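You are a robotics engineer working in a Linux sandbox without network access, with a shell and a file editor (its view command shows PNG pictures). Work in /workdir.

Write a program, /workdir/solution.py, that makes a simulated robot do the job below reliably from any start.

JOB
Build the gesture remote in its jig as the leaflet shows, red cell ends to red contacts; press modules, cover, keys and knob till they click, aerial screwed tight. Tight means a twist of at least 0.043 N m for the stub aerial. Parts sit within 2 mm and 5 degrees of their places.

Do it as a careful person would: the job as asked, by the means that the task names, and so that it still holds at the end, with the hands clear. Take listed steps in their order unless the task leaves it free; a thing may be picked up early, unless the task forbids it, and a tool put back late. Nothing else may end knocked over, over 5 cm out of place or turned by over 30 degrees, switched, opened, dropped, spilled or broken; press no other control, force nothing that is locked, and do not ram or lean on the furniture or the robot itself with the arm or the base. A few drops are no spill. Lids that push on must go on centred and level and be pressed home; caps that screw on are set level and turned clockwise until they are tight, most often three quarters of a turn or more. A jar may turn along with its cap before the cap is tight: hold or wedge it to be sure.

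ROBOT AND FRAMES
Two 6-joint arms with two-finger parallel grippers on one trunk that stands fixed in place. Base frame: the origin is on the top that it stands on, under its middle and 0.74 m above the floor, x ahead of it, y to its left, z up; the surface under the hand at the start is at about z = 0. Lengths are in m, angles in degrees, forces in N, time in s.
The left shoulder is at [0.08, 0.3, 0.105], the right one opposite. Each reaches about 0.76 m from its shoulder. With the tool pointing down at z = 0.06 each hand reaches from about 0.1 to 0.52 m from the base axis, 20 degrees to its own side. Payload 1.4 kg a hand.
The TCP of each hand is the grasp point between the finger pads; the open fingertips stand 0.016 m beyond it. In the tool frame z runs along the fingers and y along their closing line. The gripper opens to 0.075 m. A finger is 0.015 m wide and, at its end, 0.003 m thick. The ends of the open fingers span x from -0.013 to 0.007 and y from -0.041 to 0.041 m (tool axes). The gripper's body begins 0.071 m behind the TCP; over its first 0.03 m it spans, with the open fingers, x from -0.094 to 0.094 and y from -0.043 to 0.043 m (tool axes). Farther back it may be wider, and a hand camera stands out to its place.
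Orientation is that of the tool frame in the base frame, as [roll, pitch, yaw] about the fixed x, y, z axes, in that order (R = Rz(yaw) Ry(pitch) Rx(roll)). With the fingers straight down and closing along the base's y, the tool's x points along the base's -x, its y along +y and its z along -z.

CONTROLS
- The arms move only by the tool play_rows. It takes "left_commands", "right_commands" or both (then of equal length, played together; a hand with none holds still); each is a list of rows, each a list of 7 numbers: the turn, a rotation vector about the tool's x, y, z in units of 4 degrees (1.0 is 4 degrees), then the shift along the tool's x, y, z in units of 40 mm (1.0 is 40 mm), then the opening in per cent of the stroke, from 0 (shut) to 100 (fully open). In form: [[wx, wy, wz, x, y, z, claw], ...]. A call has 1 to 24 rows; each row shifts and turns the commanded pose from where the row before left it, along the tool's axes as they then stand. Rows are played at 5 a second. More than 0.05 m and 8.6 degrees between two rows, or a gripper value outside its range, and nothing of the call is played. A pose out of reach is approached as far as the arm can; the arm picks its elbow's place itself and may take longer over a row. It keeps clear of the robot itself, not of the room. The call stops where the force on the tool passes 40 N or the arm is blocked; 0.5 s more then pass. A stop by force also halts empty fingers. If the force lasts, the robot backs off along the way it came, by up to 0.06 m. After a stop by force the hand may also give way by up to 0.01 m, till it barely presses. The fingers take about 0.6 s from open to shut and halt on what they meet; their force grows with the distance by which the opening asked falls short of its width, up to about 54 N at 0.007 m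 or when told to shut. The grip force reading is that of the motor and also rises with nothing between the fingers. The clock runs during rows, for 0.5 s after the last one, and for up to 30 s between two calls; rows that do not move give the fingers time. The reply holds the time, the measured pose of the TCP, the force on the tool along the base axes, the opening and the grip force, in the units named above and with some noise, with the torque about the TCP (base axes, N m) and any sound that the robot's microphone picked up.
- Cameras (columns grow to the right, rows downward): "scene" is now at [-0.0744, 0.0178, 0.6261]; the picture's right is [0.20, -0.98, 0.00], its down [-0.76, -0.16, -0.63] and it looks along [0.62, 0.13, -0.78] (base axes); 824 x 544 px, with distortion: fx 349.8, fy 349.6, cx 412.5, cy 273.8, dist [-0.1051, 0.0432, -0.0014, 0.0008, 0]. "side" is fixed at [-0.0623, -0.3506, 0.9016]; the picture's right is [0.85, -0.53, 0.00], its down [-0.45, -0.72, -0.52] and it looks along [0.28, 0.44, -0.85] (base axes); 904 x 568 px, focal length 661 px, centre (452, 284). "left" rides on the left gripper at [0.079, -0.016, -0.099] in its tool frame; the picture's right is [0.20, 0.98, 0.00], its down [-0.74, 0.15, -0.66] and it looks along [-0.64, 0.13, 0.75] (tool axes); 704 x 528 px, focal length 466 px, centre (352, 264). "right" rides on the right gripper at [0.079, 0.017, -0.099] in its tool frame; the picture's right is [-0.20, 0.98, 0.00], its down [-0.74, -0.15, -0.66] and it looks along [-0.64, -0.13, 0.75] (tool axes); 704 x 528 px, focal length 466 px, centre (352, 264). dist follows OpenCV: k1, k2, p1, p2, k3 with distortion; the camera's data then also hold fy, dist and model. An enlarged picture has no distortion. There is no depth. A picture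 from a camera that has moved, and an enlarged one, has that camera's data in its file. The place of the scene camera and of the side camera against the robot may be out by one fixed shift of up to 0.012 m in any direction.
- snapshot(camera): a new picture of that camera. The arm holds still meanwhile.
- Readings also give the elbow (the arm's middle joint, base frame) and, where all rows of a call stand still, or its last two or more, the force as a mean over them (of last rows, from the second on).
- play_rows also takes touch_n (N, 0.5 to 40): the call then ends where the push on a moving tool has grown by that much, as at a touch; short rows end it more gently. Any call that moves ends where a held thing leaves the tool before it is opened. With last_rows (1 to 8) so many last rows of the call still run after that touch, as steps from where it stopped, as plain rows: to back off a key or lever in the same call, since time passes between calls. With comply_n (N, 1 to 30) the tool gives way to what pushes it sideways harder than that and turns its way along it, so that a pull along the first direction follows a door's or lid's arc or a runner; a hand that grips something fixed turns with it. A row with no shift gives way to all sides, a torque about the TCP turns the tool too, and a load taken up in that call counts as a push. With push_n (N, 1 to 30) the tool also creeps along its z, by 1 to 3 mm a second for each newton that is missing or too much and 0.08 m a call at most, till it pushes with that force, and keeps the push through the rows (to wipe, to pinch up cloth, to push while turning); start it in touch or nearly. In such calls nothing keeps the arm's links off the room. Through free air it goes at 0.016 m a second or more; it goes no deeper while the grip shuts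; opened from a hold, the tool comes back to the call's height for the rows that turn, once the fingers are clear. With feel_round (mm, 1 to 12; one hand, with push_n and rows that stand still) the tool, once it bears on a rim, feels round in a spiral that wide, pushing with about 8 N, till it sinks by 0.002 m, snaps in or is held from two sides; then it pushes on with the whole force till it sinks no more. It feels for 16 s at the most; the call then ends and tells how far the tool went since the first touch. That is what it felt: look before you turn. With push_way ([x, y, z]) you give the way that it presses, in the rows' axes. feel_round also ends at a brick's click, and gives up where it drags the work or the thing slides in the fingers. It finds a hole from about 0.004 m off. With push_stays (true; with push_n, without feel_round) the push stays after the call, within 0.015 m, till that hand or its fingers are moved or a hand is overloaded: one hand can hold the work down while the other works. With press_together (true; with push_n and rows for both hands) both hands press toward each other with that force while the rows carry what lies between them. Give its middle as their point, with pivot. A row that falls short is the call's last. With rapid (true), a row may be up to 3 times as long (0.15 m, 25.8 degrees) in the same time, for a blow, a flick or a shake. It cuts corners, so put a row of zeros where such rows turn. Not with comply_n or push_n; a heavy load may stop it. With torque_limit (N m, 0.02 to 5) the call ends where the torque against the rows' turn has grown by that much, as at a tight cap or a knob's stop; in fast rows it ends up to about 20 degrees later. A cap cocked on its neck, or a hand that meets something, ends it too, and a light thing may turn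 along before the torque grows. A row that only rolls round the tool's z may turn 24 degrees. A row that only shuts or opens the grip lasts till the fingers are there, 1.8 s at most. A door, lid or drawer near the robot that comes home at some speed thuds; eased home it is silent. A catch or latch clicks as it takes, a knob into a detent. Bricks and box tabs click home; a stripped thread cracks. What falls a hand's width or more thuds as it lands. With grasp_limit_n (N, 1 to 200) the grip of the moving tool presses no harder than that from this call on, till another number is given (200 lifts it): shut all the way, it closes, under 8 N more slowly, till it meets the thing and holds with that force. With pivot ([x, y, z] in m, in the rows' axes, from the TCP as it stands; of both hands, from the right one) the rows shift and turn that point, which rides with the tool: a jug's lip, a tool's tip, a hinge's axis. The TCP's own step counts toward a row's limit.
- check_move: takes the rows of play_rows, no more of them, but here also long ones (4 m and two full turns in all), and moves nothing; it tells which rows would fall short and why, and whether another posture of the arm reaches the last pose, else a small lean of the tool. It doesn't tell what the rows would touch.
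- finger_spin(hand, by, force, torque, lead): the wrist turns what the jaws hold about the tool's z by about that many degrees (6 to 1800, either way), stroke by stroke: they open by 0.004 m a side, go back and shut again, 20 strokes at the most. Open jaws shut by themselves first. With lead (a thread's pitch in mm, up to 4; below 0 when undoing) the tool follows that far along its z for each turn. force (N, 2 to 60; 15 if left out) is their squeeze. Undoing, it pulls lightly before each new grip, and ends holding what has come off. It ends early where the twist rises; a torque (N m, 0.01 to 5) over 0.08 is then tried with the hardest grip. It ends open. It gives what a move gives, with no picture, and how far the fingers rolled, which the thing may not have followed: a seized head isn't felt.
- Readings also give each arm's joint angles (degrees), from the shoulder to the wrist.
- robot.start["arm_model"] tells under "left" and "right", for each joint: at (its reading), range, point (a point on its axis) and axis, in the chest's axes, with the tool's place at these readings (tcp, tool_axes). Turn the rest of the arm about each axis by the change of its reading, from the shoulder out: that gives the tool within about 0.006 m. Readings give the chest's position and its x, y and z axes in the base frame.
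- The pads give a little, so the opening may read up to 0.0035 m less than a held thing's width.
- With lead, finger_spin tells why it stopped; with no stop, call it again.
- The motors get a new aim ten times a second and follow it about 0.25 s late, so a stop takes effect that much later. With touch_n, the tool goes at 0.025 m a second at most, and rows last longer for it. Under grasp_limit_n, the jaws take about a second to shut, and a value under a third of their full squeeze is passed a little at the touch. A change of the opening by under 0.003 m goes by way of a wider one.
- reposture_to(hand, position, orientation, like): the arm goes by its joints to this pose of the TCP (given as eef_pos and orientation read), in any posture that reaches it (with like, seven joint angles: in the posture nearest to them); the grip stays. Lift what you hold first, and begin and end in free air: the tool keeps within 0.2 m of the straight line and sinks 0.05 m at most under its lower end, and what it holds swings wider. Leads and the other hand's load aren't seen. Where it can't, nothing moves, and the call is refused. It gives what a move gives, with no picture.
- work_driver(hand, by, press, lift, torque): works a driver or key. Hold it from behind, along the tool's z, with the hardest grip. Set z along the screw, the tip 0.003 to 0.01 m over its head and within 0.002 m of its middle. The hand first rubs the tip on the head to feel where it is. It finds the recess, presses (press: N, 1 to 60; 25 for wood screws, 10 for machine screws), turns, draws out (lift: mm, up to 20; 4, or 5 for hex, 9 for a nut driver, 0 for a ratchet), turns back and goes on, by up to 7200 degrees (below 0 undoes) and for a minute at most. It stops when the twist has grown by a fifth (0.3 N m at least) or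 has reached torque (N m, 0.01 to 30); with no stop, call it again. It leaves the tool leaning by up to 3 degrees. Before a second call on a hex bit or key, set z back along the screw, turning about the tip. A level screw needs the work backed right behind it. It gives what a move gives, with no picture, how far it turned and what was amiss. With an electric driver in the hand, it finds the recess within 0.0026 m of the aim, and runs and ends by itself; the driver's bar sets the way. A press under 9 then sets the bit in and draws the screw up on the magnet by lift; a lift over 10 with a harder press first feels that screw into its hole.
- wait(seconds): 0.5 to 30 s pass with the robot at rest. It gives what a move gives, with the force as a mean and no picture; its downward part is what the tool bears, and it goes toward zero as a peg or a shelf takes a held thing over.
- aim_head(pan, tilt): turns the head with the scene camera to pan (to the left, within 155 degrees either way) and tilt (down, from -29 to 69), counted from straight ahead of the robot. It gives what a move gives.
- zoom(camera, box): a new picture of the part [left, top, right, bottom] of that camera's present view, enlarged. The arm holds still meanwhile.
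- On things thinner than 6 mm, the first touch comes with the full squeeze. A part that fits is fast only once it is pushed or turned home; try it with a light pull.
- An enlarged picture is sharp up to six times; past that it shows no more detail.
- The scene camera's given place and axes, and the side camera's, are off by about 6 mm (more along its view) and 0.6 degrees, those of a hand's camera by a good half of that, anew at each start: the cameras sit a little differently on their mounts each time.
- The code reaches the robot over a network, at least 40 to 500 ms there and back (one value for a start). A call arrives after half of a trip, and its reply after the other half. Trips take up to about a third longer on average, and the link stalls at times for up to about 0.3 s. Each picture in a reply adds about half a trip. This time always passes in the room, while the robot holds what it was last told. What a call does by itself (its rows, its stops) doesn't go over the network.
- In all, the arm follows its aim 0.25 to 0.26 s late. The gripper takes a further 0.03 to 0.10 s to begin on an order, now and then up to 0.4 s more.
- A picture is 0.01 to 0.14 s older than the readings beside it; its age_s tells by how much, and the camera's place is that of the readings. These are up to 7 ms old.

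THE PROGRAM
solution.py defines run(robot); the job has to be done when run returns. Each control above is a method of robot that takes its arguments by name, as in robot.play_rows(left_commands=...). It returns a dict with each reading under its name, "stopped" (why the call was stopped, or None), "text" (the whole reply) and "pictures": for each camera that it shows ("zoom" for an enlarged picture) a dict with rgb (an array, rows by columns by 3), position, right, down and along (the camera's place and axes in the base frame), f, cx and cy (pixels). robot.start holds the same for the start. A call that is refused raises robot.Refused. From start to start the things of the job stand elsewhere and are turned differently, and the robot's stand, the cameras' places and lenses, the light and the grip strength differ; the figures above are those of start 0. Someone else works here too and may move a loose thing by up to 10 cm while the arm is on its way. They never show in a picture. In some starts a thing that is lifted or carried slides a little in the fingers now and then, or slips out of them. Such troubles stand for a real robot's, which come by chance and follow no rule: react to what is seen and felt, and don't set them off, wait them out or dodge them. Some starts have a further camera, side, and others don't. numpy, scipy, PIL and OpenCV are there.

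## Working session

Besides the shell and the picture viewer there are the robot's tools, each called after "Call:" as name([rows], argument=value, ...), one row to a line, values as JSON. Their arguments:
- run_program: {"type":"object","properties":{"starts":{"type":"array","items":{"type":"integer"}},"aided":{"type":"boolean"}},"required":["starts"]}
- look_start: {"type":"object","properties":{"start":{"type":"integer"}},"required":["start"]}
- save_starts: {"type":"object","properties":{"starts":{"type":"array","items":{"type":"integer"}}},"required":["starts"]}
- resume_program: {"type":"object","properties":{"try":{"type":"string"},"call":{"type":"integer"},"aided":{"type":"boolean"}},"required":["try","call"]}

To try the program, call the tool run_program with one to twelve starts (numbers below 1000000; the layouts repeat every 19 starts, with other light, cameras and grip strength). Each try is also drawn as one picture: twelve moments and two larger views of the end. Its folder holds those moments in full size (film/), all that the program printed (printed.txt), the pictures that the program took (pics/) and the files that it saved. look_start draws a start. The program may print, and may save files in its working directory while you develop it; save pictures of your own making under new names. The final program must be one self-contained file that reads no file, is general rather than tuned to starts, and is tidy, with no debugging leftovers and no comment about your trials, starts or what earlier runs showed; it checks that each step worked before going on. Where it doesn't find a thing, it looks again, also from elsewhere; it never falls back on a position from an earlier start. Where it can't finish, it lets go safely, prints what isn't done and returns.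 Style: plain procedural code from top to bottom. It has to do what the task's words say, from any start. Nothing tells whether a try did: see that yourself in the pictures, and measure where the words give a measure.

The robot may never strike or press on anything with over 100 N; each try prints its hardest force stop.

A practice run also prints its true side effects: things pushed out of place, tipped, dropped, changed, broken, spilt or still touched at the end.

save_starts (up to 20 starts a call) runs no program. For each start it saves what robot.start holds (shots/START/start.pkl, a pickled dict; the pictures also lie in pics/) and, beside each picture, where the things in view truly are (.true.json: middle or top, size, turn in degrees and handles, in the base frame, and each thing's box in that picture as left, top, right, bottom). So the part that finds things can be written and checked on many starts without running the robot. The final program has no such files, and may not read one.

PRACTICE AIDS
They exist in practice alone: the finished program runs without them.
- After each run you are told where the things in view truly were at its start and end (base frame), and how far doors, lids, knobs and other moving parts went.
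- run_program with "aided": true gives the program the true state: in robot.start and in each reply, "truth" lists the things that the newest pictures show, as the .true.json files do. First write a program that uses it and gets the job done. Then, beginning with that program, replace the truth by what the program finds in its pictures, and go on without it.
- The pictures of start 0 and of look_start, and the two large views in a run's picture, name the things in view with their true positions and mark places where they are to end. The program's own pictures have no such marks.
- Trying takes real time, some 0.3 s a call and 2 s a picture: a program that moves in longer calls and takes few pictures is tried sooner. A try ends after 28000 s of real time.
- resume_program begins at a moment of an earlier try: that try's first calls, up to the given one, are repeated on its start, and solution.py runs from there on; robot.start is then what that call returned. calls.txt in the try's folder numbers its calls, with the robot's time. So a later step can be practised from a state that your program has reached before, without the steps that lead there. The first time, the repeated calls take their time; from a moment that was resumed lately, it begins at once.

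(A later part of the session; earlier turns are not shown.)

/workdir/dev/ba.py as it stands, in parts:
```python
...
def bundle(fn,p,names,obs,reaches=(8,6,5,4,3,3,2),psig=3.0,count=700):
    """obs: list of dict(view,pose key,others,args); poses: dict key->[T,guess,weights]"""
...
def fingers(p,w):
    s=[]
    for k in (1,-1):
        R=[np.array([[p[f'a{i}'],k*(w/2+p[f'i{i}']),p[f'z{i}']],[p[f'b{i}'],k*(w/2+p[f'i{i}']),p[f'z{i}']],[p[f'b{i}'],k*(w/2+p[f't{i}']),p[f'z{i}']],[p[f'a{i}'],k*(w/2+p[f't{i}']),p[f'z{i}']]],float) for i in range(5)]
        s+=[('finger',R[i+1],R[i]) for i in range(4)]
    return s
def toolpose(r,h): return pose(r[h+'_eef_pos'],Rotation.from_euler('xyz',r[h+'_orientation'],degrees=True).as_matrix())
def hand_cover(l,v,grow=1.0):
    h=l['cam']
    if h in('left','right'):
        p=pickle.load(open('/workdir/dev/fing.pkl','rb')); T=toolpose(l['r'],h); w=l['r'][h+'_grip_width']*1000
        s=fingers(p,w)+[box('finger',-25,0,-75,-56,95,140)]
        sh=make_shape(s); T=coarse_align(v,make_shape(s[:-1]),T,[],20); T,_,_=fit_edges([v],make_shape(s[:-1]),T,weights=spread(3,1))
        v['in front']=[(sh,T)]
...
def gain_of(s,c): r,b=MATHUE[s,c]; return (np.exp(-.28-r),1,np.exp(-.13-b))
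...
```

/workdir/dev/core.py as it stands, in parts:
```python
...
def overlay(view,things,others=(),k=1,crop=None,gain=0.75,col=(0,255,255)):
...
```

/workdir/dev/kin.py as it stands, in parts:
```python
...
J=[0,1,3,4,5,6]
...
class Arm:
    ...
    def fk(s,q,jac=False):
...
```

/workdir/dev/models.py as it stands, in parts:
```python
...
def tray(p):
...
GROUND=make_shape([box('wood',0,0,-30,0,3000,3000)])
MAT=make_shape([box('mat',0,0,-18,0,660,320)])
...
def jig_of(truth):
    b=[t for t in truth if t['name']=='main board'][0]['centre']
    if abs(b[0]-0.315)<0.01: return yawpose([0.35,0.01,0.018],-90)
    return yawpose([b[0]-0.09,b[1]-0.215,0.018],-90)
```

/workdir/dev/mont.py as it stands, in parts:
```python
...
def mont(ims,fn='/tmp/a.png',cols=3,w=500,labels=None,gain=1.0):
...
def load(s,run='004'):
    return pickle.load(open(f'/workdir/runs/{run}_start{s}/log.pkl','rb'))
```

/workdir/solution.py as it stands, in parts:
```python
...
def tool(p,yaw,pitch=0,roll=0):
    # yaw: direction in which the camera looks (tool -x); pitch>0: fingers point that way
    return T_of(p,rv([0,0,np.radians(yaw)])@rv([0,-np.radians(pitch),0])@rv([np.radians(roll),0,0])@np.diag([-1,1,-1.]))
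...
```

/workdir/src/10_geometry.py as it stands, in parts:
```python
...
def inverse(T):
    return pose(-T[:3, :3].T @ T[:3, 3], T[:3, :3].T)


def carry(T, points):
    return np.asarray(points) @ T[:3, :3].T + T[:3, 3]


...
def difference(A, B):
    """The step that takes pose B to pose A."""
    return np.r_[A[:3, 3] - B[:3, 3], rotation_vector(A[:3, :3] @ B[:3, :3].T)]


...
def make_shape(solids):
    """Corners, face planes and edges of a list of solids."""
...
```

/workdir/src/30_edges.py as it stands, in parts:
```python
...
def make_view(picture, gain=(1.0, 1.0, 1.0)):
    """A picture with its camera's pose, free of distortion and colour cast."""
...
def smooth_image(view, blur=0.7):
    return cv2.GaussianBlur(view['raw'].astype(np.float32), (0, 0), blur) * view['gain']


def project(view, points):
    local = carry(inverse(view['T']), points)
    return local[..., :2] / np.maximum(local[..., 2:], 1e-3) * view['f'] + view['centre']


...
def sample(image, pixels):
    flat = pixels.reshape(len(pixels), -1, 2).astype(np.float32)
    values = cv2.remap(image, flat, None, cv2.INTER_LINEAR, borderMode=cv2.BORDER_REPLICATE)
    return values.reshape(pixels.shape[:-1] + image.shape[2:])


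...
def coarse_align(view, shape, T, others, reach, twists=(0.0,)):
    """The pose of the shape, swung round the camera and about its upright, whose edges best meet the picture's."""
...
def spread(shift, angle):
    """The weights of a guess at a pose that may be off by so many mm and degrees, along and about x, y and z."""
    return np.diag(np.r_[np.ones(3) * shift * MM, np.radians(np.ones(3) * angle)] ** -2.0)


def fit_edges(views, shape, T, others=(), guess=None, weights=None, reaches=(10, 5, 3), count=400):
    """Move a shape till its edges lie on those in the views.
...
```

View /workdir/start0/pics/000_side.png

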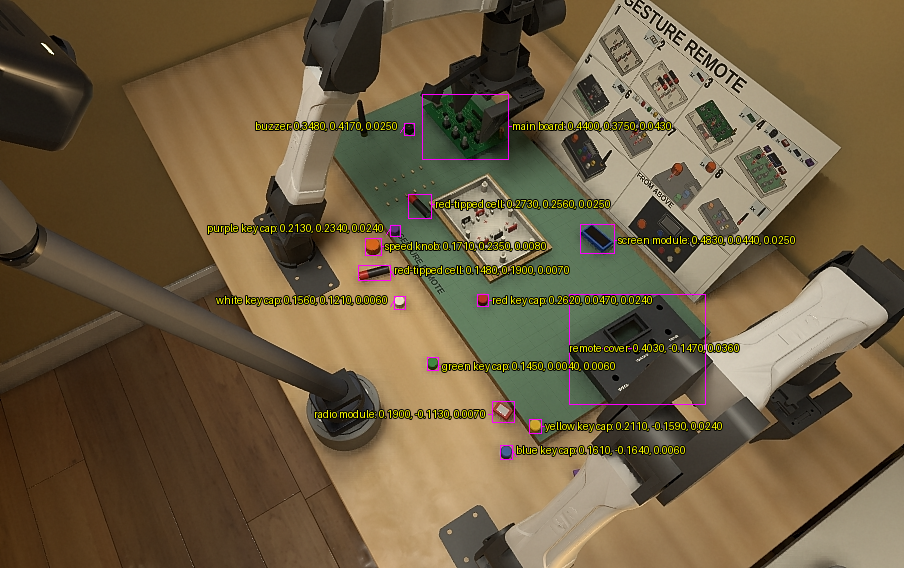

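View /workdir/start0/pics/000_scene.png

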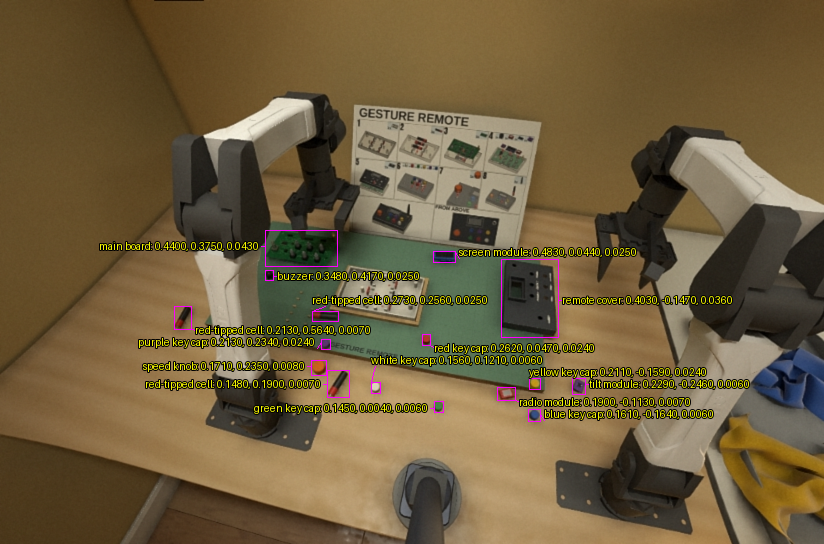

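```bash
cd /workdir; cat > dev/t6.py <<'E'
from ba import *
from kin import Arm
P=pickle.load(open('dev/P.pkl','rb')); sh=make_shape(tray(P)); out={}
for s in (2,3,7,8):
    D=load(s);L=D['log']; J=jig_of(D['start']['truth'])
    if s==2:
        m=D['start']['arm_model']['left']
        for k in m: print(k,np.round(m[k],4).tolist())
    for i,l in enumerate(L):
        if l['tag']=='tray' and l['cam'] in('left','right'):
            h=l['cam']; v=V(l,gain_of(s,h)); hand_cover(l,v)
            oth=[(MAT,J)]+v['in front']
            T=coarse_align(v,sh,J,oth,70,(-4,0,4)); T,sc,W=fit_edges([v],sh,T,[(MAT,J)],weights=spread(15,5),reaches=(10,6,4,3,2),count=700)
            cam=J@inverse(T)@v['T']; tool=toolpose(l['r'],h); true=J@inverse(T)@tool
            d=difference(true,tool); q=np.array(l['r'][h+'_joint angles'])[[0,1,3,4,5,6]]
            print(s,h,'%.2f'%sc,q.round(),'|',d[:3]*1000,np.degrees(d[3:]))
            out.setdefault((s,h),[]).append(dict(q=q,tool=tool,true=true,sc=sc,W=W,Q=l['Q'][h],fing=inverse(tool)@v['in front'][0][1],mount=inverse(tool)@v['T']))
pickle.dump(out,open('dev/armdata.pkl','wb'))
E
python dev/t6.py
```

```text
at [0.22, 24.52, 0.0, 75.87, 79.09, 89.62, 0.72]
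range [[-148.0, 173.0], [-88.0, 118.0], [0.0, 0.0], [2.0, 175.0], [-88.0, 88.0], [2.0, 178.0], [-118.0, 118.0]]
point [[0.06, 0.3, -0.0409], [0.08, 0.2999, 0.0], [0.08, 0.2999, 0.0], [0.1896, 0.2995, 0.2402], [0.4414, 0.2985, 0.255], [0.4815, 0.2984, 0.1814], [0.4424, 0.2983, 0.1457]]
axis [[0.0, 0.0, -1.0], [0.0039, 1.0, 0.0], [0.0, 0.0, 0.0], [0.0039, 1.0, 0.0], [0.0039, 1.0, 0.0], [1.0, -0.0039, 0.009], [-0.009, 0.0067, 0.9999]]Traceback (most recent call last):
  File "/workdir/dev/t6.py", line 8, in <module>
    for k in m: print(k,np.round(m[k],4).tolist())
                        ~~~~~~~~^^^^^^^^
    return _wrapfunc(a, 'round', decimals=decimals, out=out)
    return _wrapit(obj, method, *args, **kwds)
    result = getattr(arr, method)(*args, **kwds)
numpy._core._exceptions._UFuncOutputCastingError: Cannot cast ufunc 'multiply' output from dtype('float64') to dtype('bool') with casting rule 'same_kind'
```

```bash
cd /workdir; sed -i 's/for k in m: print(k,np.round(m\[k\],4).tolist())/print({k:m[k] for k in m if k not in ("at","range","point","axis")})/' dev/t6.py; python dev/t6.py
```

```text
{'slides': [False, False, False, False, False, False, False], 'tcp': [0.3995, 0.297, 0.0143], 'tool_axes': [[-0.9999, -0.0086, -0.0089], [-0.0085, 0.9999, -0.0068], [0.009, -0.0067, -0.9999]]}
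2 left 0.66 [38. 35. 62. 82. 90. 38.] | [0.91 6.55 1.92] [1.61 1.52 2.97]
2 left 0.58 [ 46.  17.  90.  64. 100.  45.] | [-1.55  8.48 -1.21] [1.46 1.37 2.63]
2 left 0.55 [42. 38. 60. 82. 90. -2.] | [-0.34  7.18  1.75] [1.7  1.17 2.98]
2 left 0.45 [ 46.  34.  66.  80.  90. -43.] | [ 0.85 10.98  0.62] [1.69 1.67 3.15]
2 left 0.42 [ 46.  27.  77.  77.  85. -88.] | [ 0.2  12.31 -0.5 ] [2.03 1.65 3.11]
2 left 0.64 [36. 27. 76. 76. 90. 80.] | [1.04 6.8  0.87] [1.72 1.78 2.8 ]
2 left 0.63 [33. 26. 80. 66. 78. 35.] | [-0.52  7.38  0.94] [1.76 2.49 2.84]
2 left 0.45 [ 41.   9. 103.  39.  88.  -2.] | [-2.56 11.21 -3.93] [0.85 2.53 2.52]
2 left 0.58 [39. 17. 88. 74. 90. 38.] | [0.59 6.74 1.69] [1.38 1.26 2.82]
2 left 0.67 [38. 35. 62. 82. 90. 38.] | [0.57 6.1  2.05] [1.59 1.51 2.95]
2 right 0.63 [40. 39. 56. 85. 90. 39.] | [ 5.69 -9.75 -6.74] [-1.47  3.21 -2.21]
2 right 0.23 [ 48.  20.  86.  65. 101.  47.] | [ -0.15 -13.82  -3.92] [ 0.71 -0.23 -0.4 ]
2 right 0.52 [44. 42. 53. 84. 90. -0.] | [ 4.69 -8.08 -7.34] [-1.87  2.98 -2.24]
2 right 0.46 [ 48.  39.  59.  83.  90. -41.] | [  3.05 -10.15  -8.91] [-2.03  3.21 -2.53]
2 right 0.39 [ 48.  30.  72.  78.  85. -86.] | [ -1.34 -10.92 -10.21] [-2.4   2.71 -2.41]
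2 right 0.25 [38. 30. 71. 78. 90. 82.] | [ -1.49 -10.34  -0.89] [ 0.3   2.32 -1.37]
2 right 0.58 [35. 29. 76. 67. 78. 37.] | [ 3.76 -8.14 -8.13] [-1.63  3.88 -1.99]
2 right 0.42 [ 44.  11. 100.  39.  89.  -0.] | [  5.69  -8.56 -12.34] [-1.39  3.88 -1.55]
2 right 0.58 [41. 20. 84. 75. 90. 41.] | [ 5.1  -9.47 -6.62] [-1.38  2.99 -2.12]
2 right 0.61 [40. 40. 55. 85. 90. 40.] | [ 5.26 -9.21 -6.95] [-1.48  3.22 -2.2 ]
3 left 0.59 [37. 18. 87. 75. 90. 37.] | [-0.67 -1.99  0.21] [-1.52 -0.49  2.36]
3 left 0.54 [ 46.   1. 108.  61. 100.  45.] | [-1.83 -1.69 -0.15] [-1.91 -0.2   1.99]
3 left 0.50 [42. 20. 87. 73. 90. -3.] | [-2.57 -2.92 -0.47] [-1.45 -0.26  2.28]
3 left 0.46 [ 47.  18.  90.  73.  90. -43.] | [-2.75 -1.06 -1.5 ] [-1.08  0.66  2.55]
3 left 0.44 [ 46.  11.  98.  72.  85. -88.] | [-4.27 -0.19 -1.  ] [-0.52  0.28  2.4 ]
3 left 0.60 [33. 11. 98. 71. 90. 78.] | [-0.32 -0.82  0.4 ] [-1.3  -0.67  2.16]
3 left 0.52 [ 42.  27.  78.  85. 101.  43.] | [ 0.46 -2.55 -1.59] [-2.   -1.06  2.66]
3 left 0.53 [ 30.  11. 100.  62.  78.  32.] | [-0.36 -0.96  0.92] [-1.24 -0.12  2.26]
3 left 0.37 [ 40.  -7. 119.  38.  88.  -3.] | [-2.97 -0.85  1.01] [-1.72  0.7   1.58]
3 left 0.52 [ 37.   2. 106.  72.  90.  37.] | [-0.85 -2.13 -0.31] [-1.78 -0.68  2.25]
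3 left 0.57 [36. 18. 87. 75. 90. 37.] | [-1.04 -2.76  0.22] [-1.55 -0.51  2.26]
3 right 0.60 [50. 39. 56. 85. 90. 49.] | [-6.85  3.92  0.96] [ 1.79  0.3  -0.31]
3 right 0.44 [ 59.  24.  81.  68. 102.  58.] | [-8.28  5.41 -2.45] [ 1.    0.45 -0.43]
3 right 0.55 [53. 44. 50. 86. 90.  9.] | [-7.44  1.83 -0.25] [ 1.56  0.4  -0.28]
3 right 0.48 [ 57.  42.  54.  85.  90. -32.] | [-3.81 -1.63 -2.35] [ 1.31  1.   -0.61]
3 right 0.46 [ 58.  33.  68.  79.  86. -76.] | [-2.06 -1.37 -2.  ] [ 1.08  0.38 -0.62]
3 right 0.32 [48. 30. 72. 78. 90. 92.] | [-4.82 -9.29  2.2 ] [ 1.66  0.83 -0.26]
3 right 0.57 [45. 27. 79. 64. 80. 47.] | [-7.28  2.6   2.11] [ 1.51  0.05 -0.01]
3 right 0.46 [55. 13. 99. 40. 94. 10.] | [-7.49 -0.85 -0.59] [1.3 0.6 0.5]
3 right 0.55 [52. 21. 83. 75. 90. 52.] | [-7.7   4.34  0.94] [ 1.76  0.17 -0.18]
3 right 0.61 [49. 39. 55. 85. 90. 50.] | [-7.12  4.28  0.91] [ 1.74  0.15 -0.35]
7 left 0.60 [32. 28. 73. 79. 90. 32.] | [-5.44 -3.65 -0.64] [-0.99 -1.18 -2.26]
7 left 0.58 [ 40.   9. 100.  60.  99.  38.] | [-6.63 -4.03 -1.5 ] [-0.43 -0.92 -2.48]
7 left 0.53 [37. 29. 73. 77. 90. -8.] | [-3.87 -1.74 -1.17] [-0.95 -1.02 -2.15]
7 left 0.50 [ 41.  26.  79.  76.  90. -48.] | [-0.36  0.5  -1.6 ] [-0.91 -0.23 -1.91]
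7 left 0.39 [ 41.  19.  88.  74.  85. -94.] | [ 0.36 -2.62 -1.04] [-0.6  -0.79 -2.23]
7 left 0.58 [29. 21. 85. 74. 90. 74.] | [-4.78 -6.21  0.27] [-0.79 -1.15 -2.32]
7 left 0.57 [27. 21. 87. 66. 77. 28.] | [-5.24 -2.57 -0.31] [-0.69 -1.83 -2.14]
7 left 0.43 [ 34.   2. 111.  38.  84.  -8.] | [-3.99  0.39 -0.79] [-0.09 -1.66 -2.18]
7 left 0.53 [32. 11. 96. 73. 90. 31.] | [-5.49 -4.08 -0.58] [-1.23 -1.34 -2.36]
7 left 0.59 [32. 27. 74. 78. 90. 32.] | [-5.19 -3.61 -0.34] [-1.04 -1.25 -2.18]
7 right 0.59 [ 53.  30.  72.  70. 102.  51.] | [-4.27  8.3  -5.86] [2.25 0.26 1.78]
7 right 0.14 [ 52.  40.  54.  84.  85. -82.] | [-3.7   3.37 11.04] [2.86 3.73 1.37]
7 right 0.57 [43. 40. 57. 84. 90. 87.] | [-3.69  6.21 -5.18] [ 3.07 -0.06  1.53]
7 right 0.62 [41. 37. 64. 71. 79. 42.] | [-2.87  7.32 -4.09] [ 2.66 -1.14  1.76]
7 right 0.45 [49. 20. 90. 42. 91.  4.] | [-2.92  8.37 -2.29] [ 1.8  -0.86  2.3 ]
7 right 0.61 [47. 28. 72. 79. 90. 46.] | [-3.93  8.8  -6.08] [ 2.93 -0.44  1.55]
8 left 0.58 [38. 35. 61. 83. 90. 37.] | [-1.03 -6.99 -1.01] [ 0.9  -3.12  2.74]
8 left 0.51 [ 46.  17.  90.  63. 100.  45.] | [-1.46 -7.54  0.51] [-0.14 -3.13  2.9 ]
8 left 0.49 [42. 38. 59. 82. 90. -2.] | [-3.97 -7.05 -0.02] [ 0.58 -3.19  2.76]
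8 left 0.52 [ 46.  35.  65.  81.  90. -43.] | [-3.33 -3.05  0.3 ] [ 0.53 -2.46  3.  ]
8 left 0.42 [ 46.  27.  77.  77.  85. -88.] | [-3.18 -0.48  1.53] [ 1.05 -2.49  2.96]
8 left 0.57 [35. 27. 76. 76. 90. 80.] | [ 1.4  -5.65 -0.69] [ 1.39 -2.82  2.64]
8 left 0.57 [33. 26. 80. 66. 78. 34.] | [-1.42 -5.94 -0.8 ] [ 1.43 -2.22  3.04]
8 left 0.36 [ 41.   9. 104.  39.  88.  -2.] | [-4.02 -4.    2.28] [-0.55 -1.27  3.45]
8 left 0.56 [39. 18. 87. 75. 90. 38.] | [-1.02 -7.02 -0.91] [ 0.76 -3.18  2.63]
8 left 0.57 [38. 35. 63. 82. 90. 38.] | [-1.43 -7.57 -0.95] [ 0.9  -3.17  2.75]
8 right 0.56 [40. 39. 56. 84. 90. 39.] | [ 0.71  2.51 -3.49] [ 0.11 -1.88  2.  ]
8 right 0.54 [ 48.  20.  86.  65. 101.  46.] | [-0.28  2.54 -1.77] [-0.19 -1.58  1.86]
8 right 0.46 [44. 42. 52. 85. 90. -0.] | [ 1.68  6.44 -3.51] [ 0.14 -2.21  1.94]
8 right 0.54 [ 48.  39.  58.  83.  90. -41.] | [ 1.55  8.93 -3.82] [ 0.47 -2.11  1.71]
8 right 0.46 [ 48.  30.  72.  78.  85. -86.] | [-2.73 10.7  -2.61] [ 0.67 -2.71  1.66]
8 right 0.53 [38. 31. 71. 78. 90. 82.] | [-3.27  0.59 -2.73] [ 0.36 -1.41  2.13]
8 right 0.51 [35. 29. 76. 67. 78. 37.] | [ 0.21  2.17 -4.21] [-0.27 -2.25  1.88]
8 right 0.42 [ 44.  11. 100.  39.  89.  -0.] | [2.29 4.26 1.81] [-0.38 -2.37  1.22]
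8 right 0.57 [41. 20. 84. 75. 90. 41.] | [ 0.24  2.54 -3.19] [ 0.2  -1.97  2.1 ]
8 right 0.51 [40. 40. 55. 86. 90. 40.] | [ 0.31  2.6  -3.64] [ 0.05 -1.86  1.98]
```

```bash
cd /workdir; cat > dev/t7.py <<'E'
from ba import *
from kin import Arm
out=pickle.load(open('dev/armdata.pkl','rb'))
def feats(A,q,prev,tool,kinds):
    T,Jm=A.fk(q,True); cols=[];sig=[]
    # origins
    P=[];X=np.eye(4)
    if 'off' in kinds: cols+=list(Jm.T); sig+=[np.radians(2)]*6
    if 'mount' in kinds:
        R=tool[:3,:3]; c=R@np.array([.079,0,-.099])
        cols+=[np.r_[R[:,i],0,0,0] for i in range(3)]+[np.r_[np.cross(R[:,i],-c),R[:,i]] for i in range(3)]; sig+=[.002]*3+[np.radians(.4)]*3
    if 'sag' in kinds:
        c=tool[:3,:3]@np.array([0,0,-.1]); vz=Jm[2]+np.cross(Jm[3:].T,c)[:,2]
        for i in (1,2,3,4): cols.append(Jm[:,i]*vz[i]); sig.append(np.radians(3))
    if 'base' in kinds:
        b=A.pt[0]*[1,1,0]
        cols+=[np.r_[np.eye(3)[i],0,0,0] for i in range(3)]+[np.r_[np.cross(np.eye(3)[i],T[:3,3]-b),np.eye(3)[i]] for i in range(3)]; sig+=[.003]*3+[np.radians(.5)]*3
    if 'scale' in kinds:
        cols+=[Jm[:,i]*(q[i]-np.radians([40,25,75,75,90,20])[i]) for i in range(6)]; sig+=[.02]*6
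    if 'lash' in kinds:
        cols+=[Jm[:,i]*np.sign(q[i]-prev[i]) for i in range(6)]; sig+=[np.radians(.3)]*6
    return np.array(cols).T*sig,np.array(sig)
for kinds in [('off','mount'),('off','mount','sag'),('off','mount','base'),('off','mount','scale'),('off','mount','lash'),('off','mount','lash','sag'),('off','mount','lash','sag','base','scale')]:
    res=[];loo=[];print(kinds)
    for (s,h),obs in out.items():
        A=Arm(load(s)['start'],h); F=[];Y=[];prev=A.at
        for o in obs:
            q=np.radians(o['q']); f,sig=feats(A,q,prev,o['tool'],kinds); prev=q
            if o['sc']>.35: F.append(f);Y.append(difference(o['true'],o['tool']))
        w=1/np.r_[[.0005]*3,[np.radians(.2)]*3]; F=np.array(F);Y=np.array(Y)
        def solve(m):
            a=(F[m]*w[:,None]).reshape(-1,F.shape[2]); return np.linalg.solve(a.T@a+np.eye(a.shape[1]),a.T@(Y[m]*w).ravel())
        x=solve(np.ones(len(F),bool)); res+=list(Y-F@x)
        loo+=[Y[i]-F[i]@solve(np.arange(len(F))!=i) for i in range(len(F))]
        if kinds in[('off','mount','lash'),('off','mount','sag')]: print('  ',s,h,np.degrees(x*sig)[:6],(x*sig)[6:9]*1000,np.degrees(x*sig)[9:])
    for r in (res,loo): r=np.array(r); print('   ',r[:,:3].std(0)*1000,np.degrees(r[:,3:].std(0)))
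E
python dev/t7.py
```

```text
('off', 'mount')
    [0.64 0.82 0.91] [0.22 0.21 0.15]
    [1.02 1.12 1.06] [0.27 0.28 0.17]
('off', 'mount', 'sag')
   2 left [-1.05  1.52 -1.55  1.86  0.2   1.84] [ 0.92 -0.4  -4.56] [-0.01 -0.2  -0.03  1.28 -4.49 -3.21  2.53]
   2 right [-1.75  2.93 -2.9   2.86 -0.8   0.53] [-3.39  0.1   2.36] [-0.13  0.11  0.02  2.54 -6.32 -0.12  2.95]
   3 left [-0.05 -2.01  1.59 -1.23 -0.63  2.14] [-0.84  0.8  -0.59] [ 0.45 -0.01 -0.16 -3.2   0.51 -4.72 -1.73]
   3 right [ 0.1  -1.94  1.72 -1.41 -1.17  0.5 ] [ 4.58  0.8  -0.81] [-0.15 -0.03 -0.05 -3.08  1.26 -2.19 -1.39]
   7 left [ 0.67 -1.71  1.6  -1.74 -0.08 -1.52] [ 4.15 -0.1  -0.89] [ 0.21 -0.13  0.07 -2.62  0.63 -1.77  0.26]
   7 right [ 0.66 -2.64  3.38 -3.94 -1.73 -0.98] [-1.73 -0.58  2.37] [ 0.2   0.13  0.01 -2.75  0.53 -1.61  0.05]
   8 left [ 1.5  -2.05  1.65 -1.69  2.57  4.14] [ 1.44 -1.02  0.12] [ 0.09 -0.3  -0.08 -3.05  1.51 -3.91 -0.79]
   8 right [ 1.24 -2.79  2.38 -2.28  0.94 -0.87] [-2.85 -1.68  2.61] [ 0.46  0.23  0.11 -4.05  2.27 -3.09 -0.5 ]
    [0.58 0.8  0.57] [0.22 0.19 0.15]
    [1.03 1.14 0.84] [0.28 0.27 0.17]
('off', 'mount', 'base')
    [0.51 0.49 0.37] [0.15 0.18 0.14]
    [0.81 0.72 0.49] [0.19 0.25 0.16]
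('off', 'mount', 'scale')
    [0.55 0.6  0.56] [0.21 0.19 0.12]
    [0.93 0.9  0.73] [0.3  0.27 0.15]
('off', 'mount', 'lash')
   2 left [-1.05  1.03 -0.31  1.51  0.17  1.82] [ 1.   -0.38 -5.44] [-0.08 -0.07 -0.03 -0.05 -0.05  0.08 -0.12  0.01 -0.12]
   2 right [-1.78  1.88 -1.09  2.46 -0.87  0.47] [-3.33  0.2   1.2 ] [-0.01  0.29  0.01 -0.08 -0.13  0.01 -0.14  0.03 -0.12]
   3 left [-0.08 -1.02  1.73 -1.62 -0.62  2.11] [-0.95  0.67 -1.92] [ 0.47 -0.13 -0.14 -0.08 -0.07 -0.07 -0.11 -0.07 -0.07]
   3 right [ 0.11 -0.76  1.48 -1.49 -1.15  0.52] [ 4.41  0.79 -1.23] [-0.16 -0.1  -0.05 -0.02 -0.14 -0.12 -0.08  0.01  0.03]
   7 left [ 0.67 -0.81  1.43 -1.76 -0.09 -1.52] [ 4.09 -0.12 -0.99] [ 0.22 -0.22  0.07 -0.06 -0.02  0.01 -0.03 -0.1  -0.03]
   7 right [ 0.72 -1.48  2.93 -3.91 -1.72 -1.02] [-1.19 -1.16  2.89] [ 0.28  0.21  0.06  0.12  0.05  0.08 -0.09  0.18  0.09]
   8 left [ 1.47 -0.91  1.47 -1.93  2.57  4.14] [ 1.29 -1.19 -0.86] [ 0.11 -0.42 -0.07 -0.07 -0.09 -0.1  -0.08 -0.08 -0.05]
   8 right [ 1.24 -1.21  1.79 -2.28  0.94 -0.88] [-2.93 -1.7   2.44] [ 0.43  0.13  0.11 -0.02 -0.05 -0.07 -0.06 -0.05 -0.05]
    [0.54 0.69 0.83] [0.2  0.18 0.13]
    [1.03 1.23 1.14] [0.27 0.28 0.17]
('off', 'mount', 'lash', 'sag')
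    [0.52 0.68 0.41] [0.21 0.18 0.13]
    [1.08 1.24 0.77] [0.29 0.27 0.17]
('off', 'mount', 'lash', 'sag', 'base', 'scale')
    [0.36 0.32 0.22] [0.1  0.13 0.07]
    [0.76 0.68 0.44] [0.16 0.23 0.12]
```

```bash
cd /workdir; cat > dev/t8.py <<'E'
from ba import *
p=pickle.load(open('dev/fing.pkl','rb'))
ims=[]
for s,h in ((3,'left'),(7,'right')):
    D=load(s)
    for l in D['log']:
        if l['tag'].startswith('fingers') and l['cam']==h:
            v=V(l,gain_of(s,h)); hand_cover(l,v); T=toolpose(l['r'],h); print(l['tag'],l['r'][h+'_grip_width'],difference(v['in front'][0][1],T)*[1000,1000,1000,57,57,57])
            ims.append(overlay(v,[],gain=0.5))
mont(ims,cols=3,w=640)
E
python dev/t8.py
```

```text
fingers100 0.0749 [-1.21  0.29  1.    0.37  0.03 -0.82]
fingers20 0.0147 [-0.62  0.29  0.01  1.06  0.18  0.66]
fingers0 0.0 [ 0.08  0.27  1.55  0.9  -1.03 -1.06]
fingers100 0.0749 [-1.14 -0.88  2.6  -0.27  0.22 -0.31]
fingers20 0.0148 [-0.36 -1.16  1.53 -0.66 -0.29 -1.05]
fingers0 0.0 [ 1.59 -1.39  2.37 -0.77 -0.88 -1.01]
```

View /tmp/a.png

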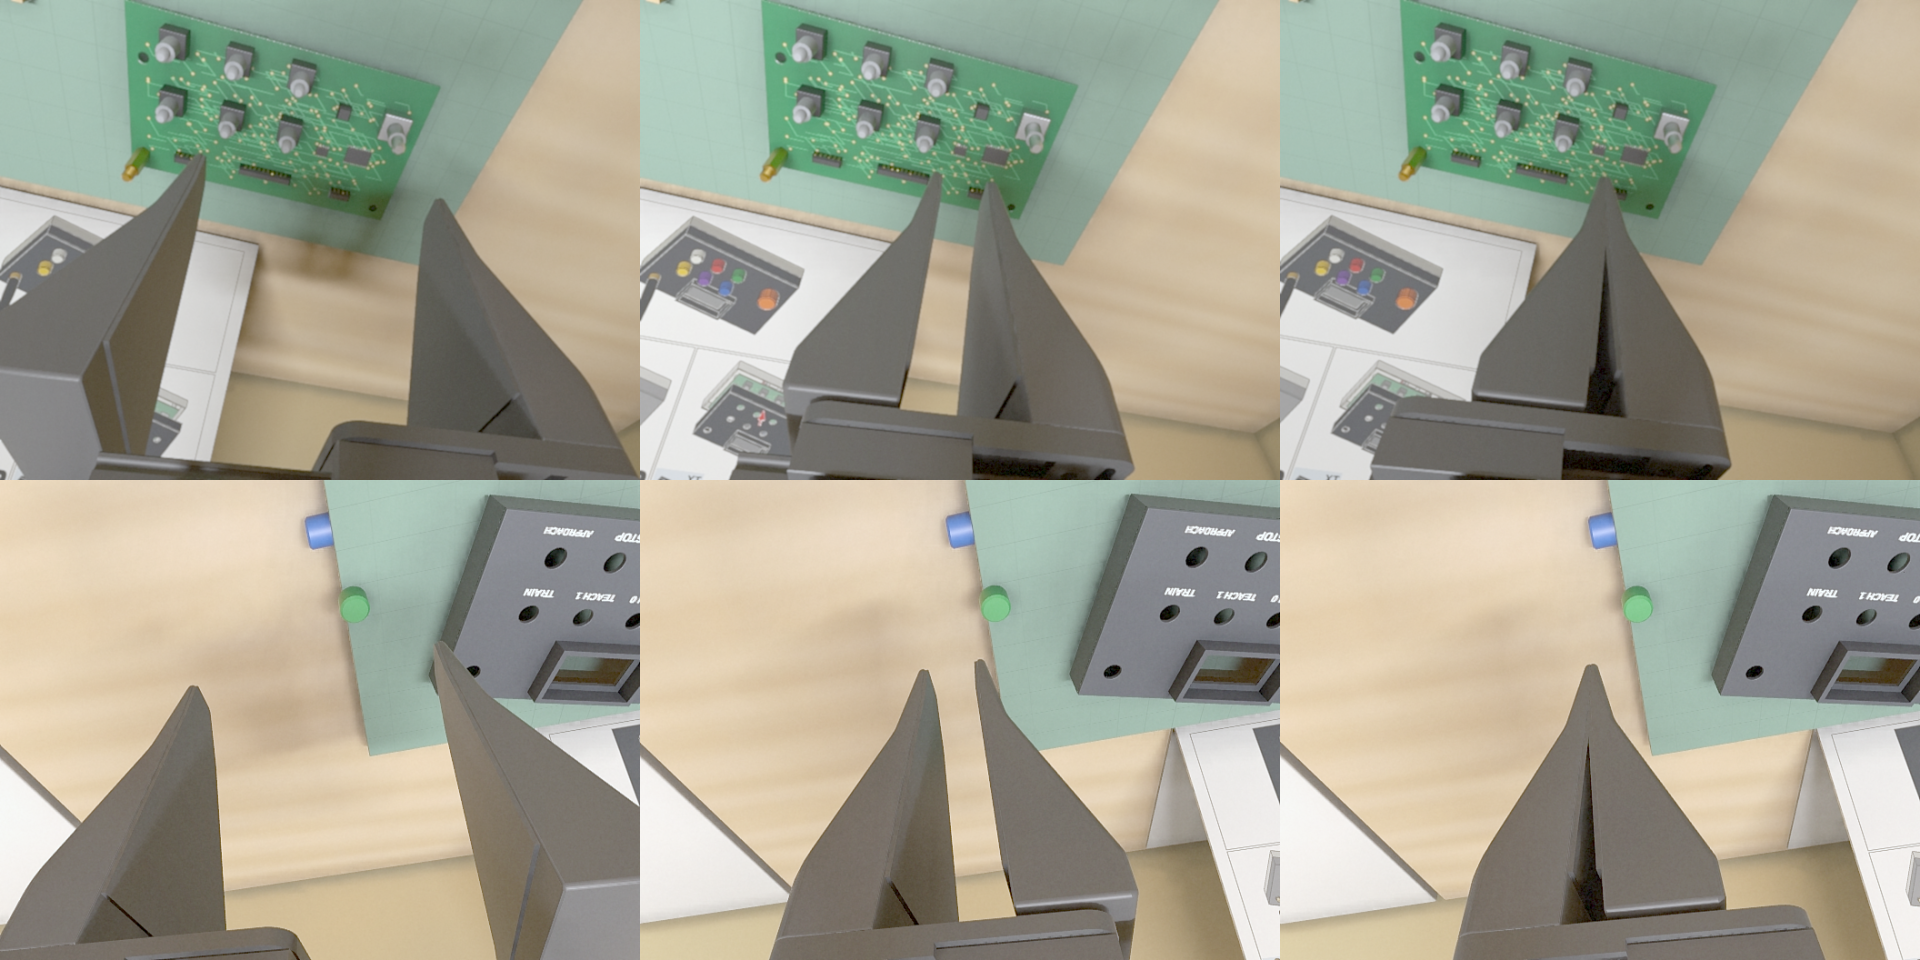

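```bash
cd /workdir; cat > dev/t8.py <<'E'
from ba import *
p=pickle.load(open('dev/fing.pkl','rb'))
ims=[]
D=load(3)
for i,l in enumerate([l for l in D['log'] if l['tag']=='hand'][:8]):
    v=V(l,gain_of(3,l['cam'])); T=toolpose(l['r'],'left')
    sh=make_shape(fingers(p,75)+[box('finger',0,0,-101,-71,188,86)])
    ims.append(overlay(v,[(sh,T)],gain=0.5))
mont([ims[i] for i in (0,2,3,4,5,6)],cols=3,w=640)
E
python dev/t8.py
```

```text
(no output)
```

View /tmp/a.png

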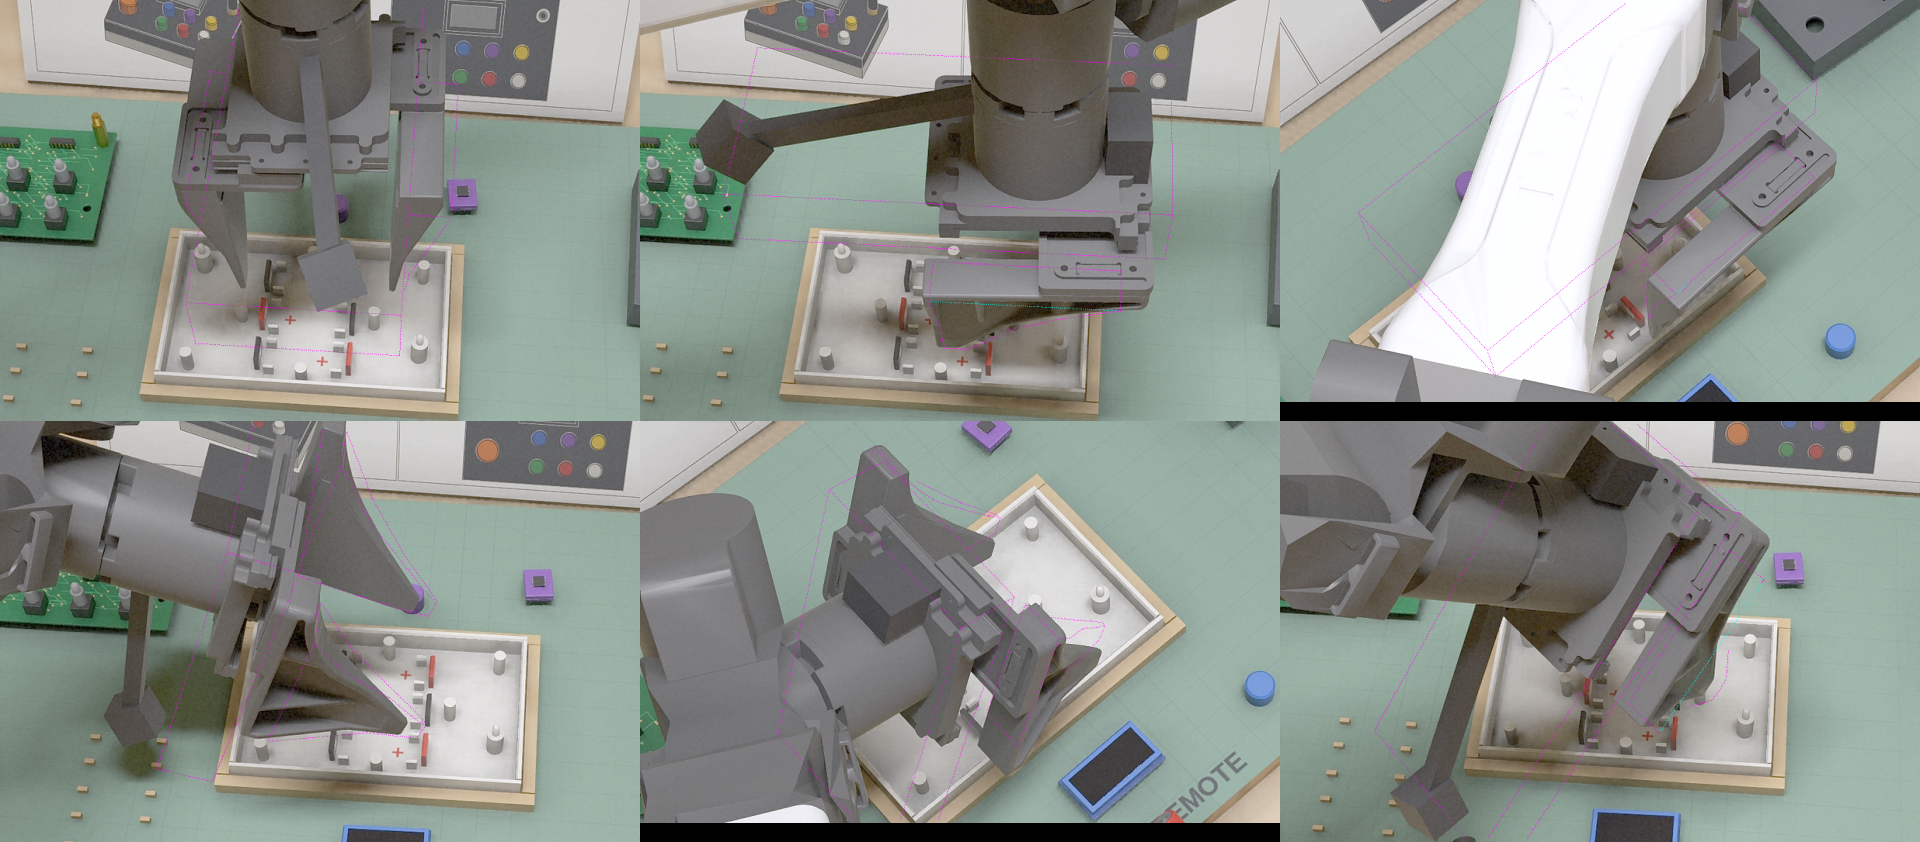

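```bash
cd /workdir; cat > dev/t9.py <<'E'
from ba import *
P=pickle.load(open('dev/P.pkl','rb')); sh=make_shape(tray(P)); maps=[];out={}
for s in range(19):
    st=pickle.load(open(f'shots/{s}/start.pkl','rb'))
    tr=[json.load(open(f)) for f in glob.glob(f'shots/{s}/**/*.true.json',recursive=True)]
    tr=[t for x in tr for t in (x if isinstance(x,list) else x.get('things',x.get('truth')))]
    J=jig_of(tr); r=[]
    for cam in ('scene','side'):
        v=make_view(st['pictures'][cam]); T=coarse_align(v,sh,J,[(MAT,J)],25,(-2,0,2)); T,sc,_=fit_edges([v],sh,T,[(MAT,J)],weights=spread(8,.7),reaches=(4,3,2,2))
        r.append((round(sc,2),(difference(T,J)*[1000,1000,1000,57,57,57]).round(1).tolist()))
        v['T']=J@inverse(T)@v['T']; out[s,cam]=(v['T'],J,sc)
        u,w=np.meshgrid(np.arange(-420,420)*MM,np.arange(300,-240,-1)*MM)
        maps.append(sample(smooth_image(v,.3),project(v,carry(J,np.stack([u,w,0*u],-1)))))
    print(s,J[:2,3],r)
pickle.dump(out,open('dev/cams.pkl','wb'))
M=[np.median(maps[i::2],0).astype(np.uint8) for i in (0,1)]
for m in M:
    for x in range(20,840,100): cv2.line(m,(x,530),(x,540),(255,255,0)); cv2.putText(m,str(x-420),(x,528),0,.35,(255,255,0))
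    for y in range(0,540,100): cv2.line(m,(0,y),(10,y),(255,255,0)); cv2.putText(m,str(300-y),(10,y+8),0,.35,(255,255,0))
mont(M,cols=2,w=980,gain=.8)
E
python dev/t9.py
```

```text
0 [0.35 0.16] [(np.float64(0.41), [-12.7, 11.9, -0.0, 0.8, 0.6, 0.6]), (np.float64(0.4), [-11.1, 10.9, -0.2, 0.3, 0.5, 0.3])]
1 [0.35 0.06] [(np.float64(0.55), [20.1, -21.2, 7.9, -1.1, -1.2, -1.2]), (np.float64(0.6), [5.5, -4.7, 5.5, 0.3, -0.2, 0.0])]
2 [0.35 0.01] [(np.float64(0.09), [2.7, -2.6, 4.3, -0.1, -0.5, -0.3]), (np.float64(0.42), [2.4, 6.2, -1.3, 0.0, 0.1, 0.0])]
3 [0.3  0.06] [(np.float64(0.53), [5.2, 6.4, 3.5, 0.4, -0.6, 0.1]), (np.float64(0.63), [-4.8, 9.0, 5.1, 0.3, 0.0, -0.2])]
4 [ 0.35 -0.04] [(np.float64(0.39), [-6.4, -4.5, 2.7, -0.5, 0.1, 0.1]), (np.float64(0.29), [-8.7, -5.2, -0.9, -0.2, 0.2, 0.2])]
5 [0.35 0.01] [(np.float64(0.46), [-10.3, 40.5, 10.5, 2.5, -0.2, 1.2]), (np.float64(0.48), [-2.4, 43.0, 8.5, 2.1, -0.1, 0.3])]
6 [0.35 0.06] [(np.float64(0.38), [6.0, -3.1, 8.3, -0.2, -0.7, -0.2]), (np.float64(0.29), [3.5, -3.3, 3.2, -0.1, -0.2, -0.2])]
7 [0.35 0.06] [(np.float64(0.38), [-17.5, -7.2, -3.3, -0.3, 1.1, -0.3]), (np.float64(0.52), [-6.0, 1.6, 0.7, -0.0, 0.1, 0.2])]
8 [0.35 0.01] [(np.float64(0.48), [-6.3, -0.6, -4.0, -0.0, 0.7, -0.4]), (np.float64(0.46), [-9.2, 7.1, 5.9, -0.0, 0.1, 0.2])]
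9 [ 0.35 -0.14] [(np.float64(0.38), [-10.4, 2.1, -2.3, 0.1, 0.5, -0.2]), (np.float64(0.46), [-2.2, 6.9, 8.4, 0.5, -0.0, -0.1])]
10 [ 0.35 -0.04] [(np.float64(0.31), [2.3, 2.1, 6.9, 0.1, -0.5, 0.1]), (np.float64(0.23), [-2.4, 8.0, 7.3, 0.6, -0.2, 0.1])]
11 [ 0.35 -0.24] [(np.float64(0.51), [12.9, -7.2, 10.2, -0.6, -1.0, -0.0]), (np.float64(0.46), [13.0, -1.8, 5.8, 0.2, -0.4, -0.5])]
12 [ 0.35 -0.04] [(np.float64(0.4), [3.5, -8.9, -0.7, -0.5, -0.2, -0.5]), (np.float64(0.33), [2.3, -4.2, -0.1, 0.1, 0.1, -0.1])]
13 [ 0.35 -0.04] [(np.float64(0.38), [-8.8, 2.8, 1.1, 0.1, 0.4, 0.3]), (np.float64(0.36), [-1.2, -2.1, 10.5, 0.4, -0.1, 0.1])]
14 [ 0.35 -0.04] [(np.float64(0.53), [-3.0, -4.1, -2.2, -0.0, 0.2, 0.0]), (np.float64(0.37), [-7.1, -8.7, 6.6, -0.3, -0.2, -0.5])]
15 [0.35 0.01] [(np.float64(0.38), [-12.6, -10.7, 0.0, -0.6, 0.5, -0.6]), (np.float64(0.23), [-8.3, 9.4, 7.0, 0.2, -0.2, -0.9])]
16 [ 0.35 -0.04] [(np.float64(0.4), [-6.5, 9.8, 15.1, 0.4, -0.3, 0.6]), (np.float64(0.39), [-1.4, 8.2, 4.7, 0.3, 0.0, 0.3])]
17 [ 0.35 -0.04] [(np.float64(0.46), [10.3, -2.5, 4.6, -0.1, -0.5, -0.2]), (np.float64(0.17), [12.2, -1.2, 8.1, 0.1, -0.4, -0.3])]
18 [0.35 0.06] [(np.float64(0.5), [10.9, 7.7, 4.7, 0.3, -0.8, 0.1]), (np.float64(0.47), [3.4, 10.6, 2.2, 0.2, -0.2, 0.5])]
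```

View /tmp/a.png

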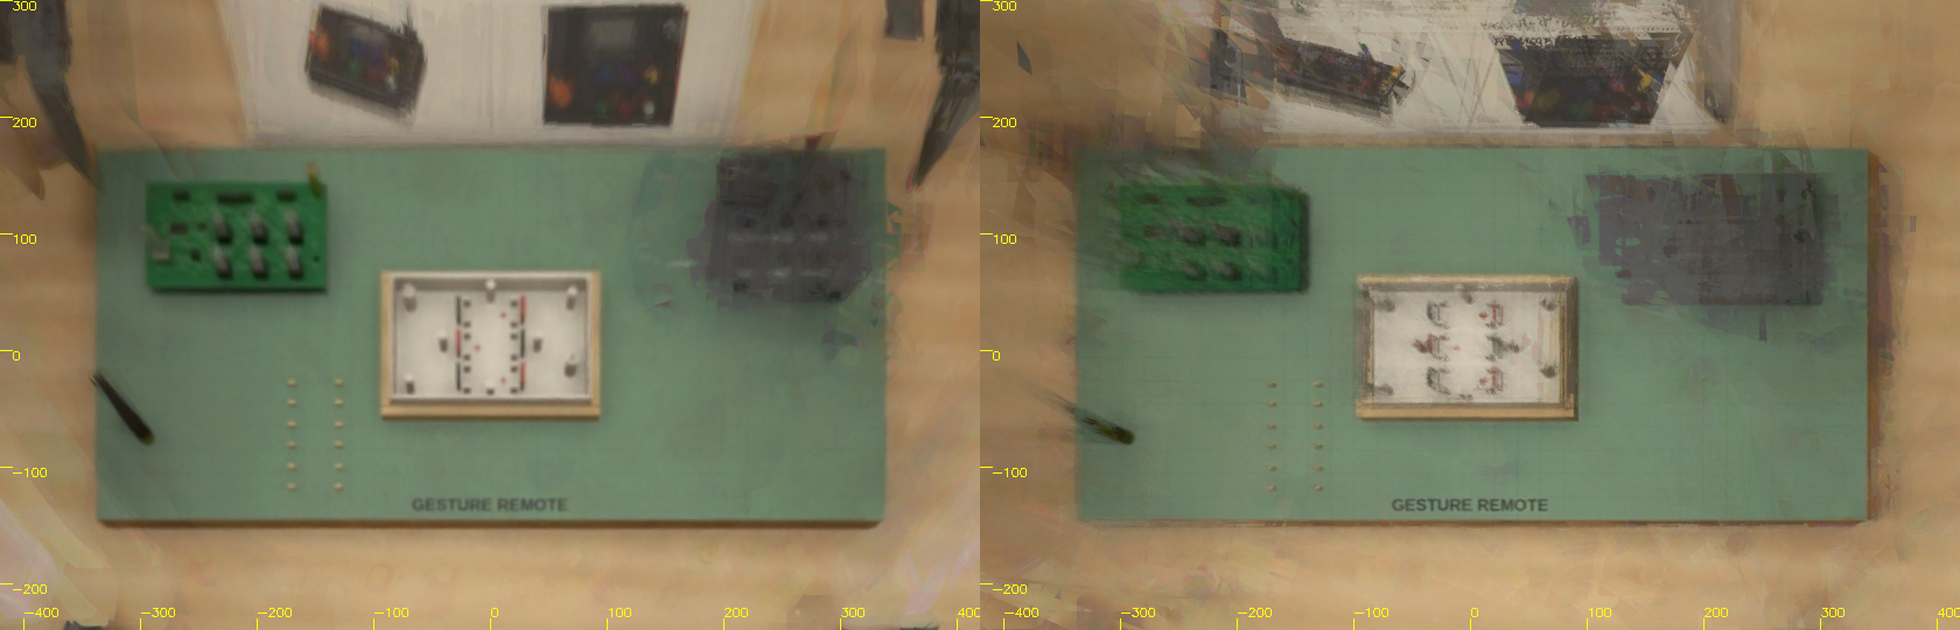

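```bash
cd /workdir; cat > dev/t10.py <<'E'
from ba import *
P=pickle.load(open('dev/P.pkl','rb')); cams=pickle.load(open('dev/cams.pkl','rb'))
COLOURS.update(mat=(92,121,105),wood=(175,140,105),rim=(110,85,55),jig=(174,149,110),tray=(177,176,175),paper=(200,200,200))
def bench(p):
    g=type('G',(),p); lo=np.array([[-g.lw/2,0,0],[g.lw/2,0,0],[g.lw/2,3,0],[-g.lw/2,3,0]])+[g.lx,g.ly,-18]
    return tray(P)+[box('mat',g.mx,g.my,-2,0,g.mw,g.md),box('rim',g.mx,g.my,-18,-2,g.mw,g.md),('paper',lo,lo+[0,g.lv,g.lh])]+[box('jig',g.px+a*g.pw,g.py+i*g.pp+b*g.pg,0,g.ph,g.pl,g.pt) for a in(-1,1) for i in(-1,0,1) for b in (-1,1)]
p=dict(mx=0,my=13,mw=678,md=320,lw=420,lx=0,ly=190,lv=80,lh=285,px=-150,py=-73,pw=20,pp=36,pg=8.5,ph=3,pl=6,pt=3)
obs=[];poses={}
for s in range(19):
    st=pickle.load(open(f'shots/{s}/start.pkl','rb'))
    for cam in('scene','side'):
        T,J,sc=cams[s,cam]
        if sc<.33 or s==5: continue
        v=make_view(st['pictures'][cam],(.95,1,1.12)); A=J@inverse(T)@v['T']; A=v['T']@inverse(T)@J
        poses[s,cam]=[A,A,spread(10,1)]; obs.append(dict(view=v,key=(s,cam),others=[(GROUND,np.eye(4))]))
p=bundle(bench,p,list(p),(obs,poses),reaches=(12,12,10,8,6,5,4,3,2,2),psig=15,count=1500)
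sh=make_shape(bench(p))
ims=[overlay(o['view'],[(sh,poses[o['key']][0])]) for o in obs[:3]]
for s in (2,3,7):
    D=load(s)
    for l in D['log']:
        if l['tag']=='aerial' and l['cam']==('side' if s!=3 else 'scene'): ims.append(overlay(V(l,gain_of(s,l['cam'])),[]))
mont(ims,cols=3,w=640)
E
python dev/t10.py
```

```text
share 0.58 mx=-0.05 my=15.13 mw=677.41(~0.4) md=318.89 lw=412.06(~0.3) lx=-3.02 ly=195.94 lv=95.97(~0.4) lh=282.51(~0.3) px=-149.73 py=-73.77 pw=19.99 pp=35.89 pg=8.44 ph=4.67(~0.3) pl=5.52(~0.3) pt=3.92(~0.3)
```

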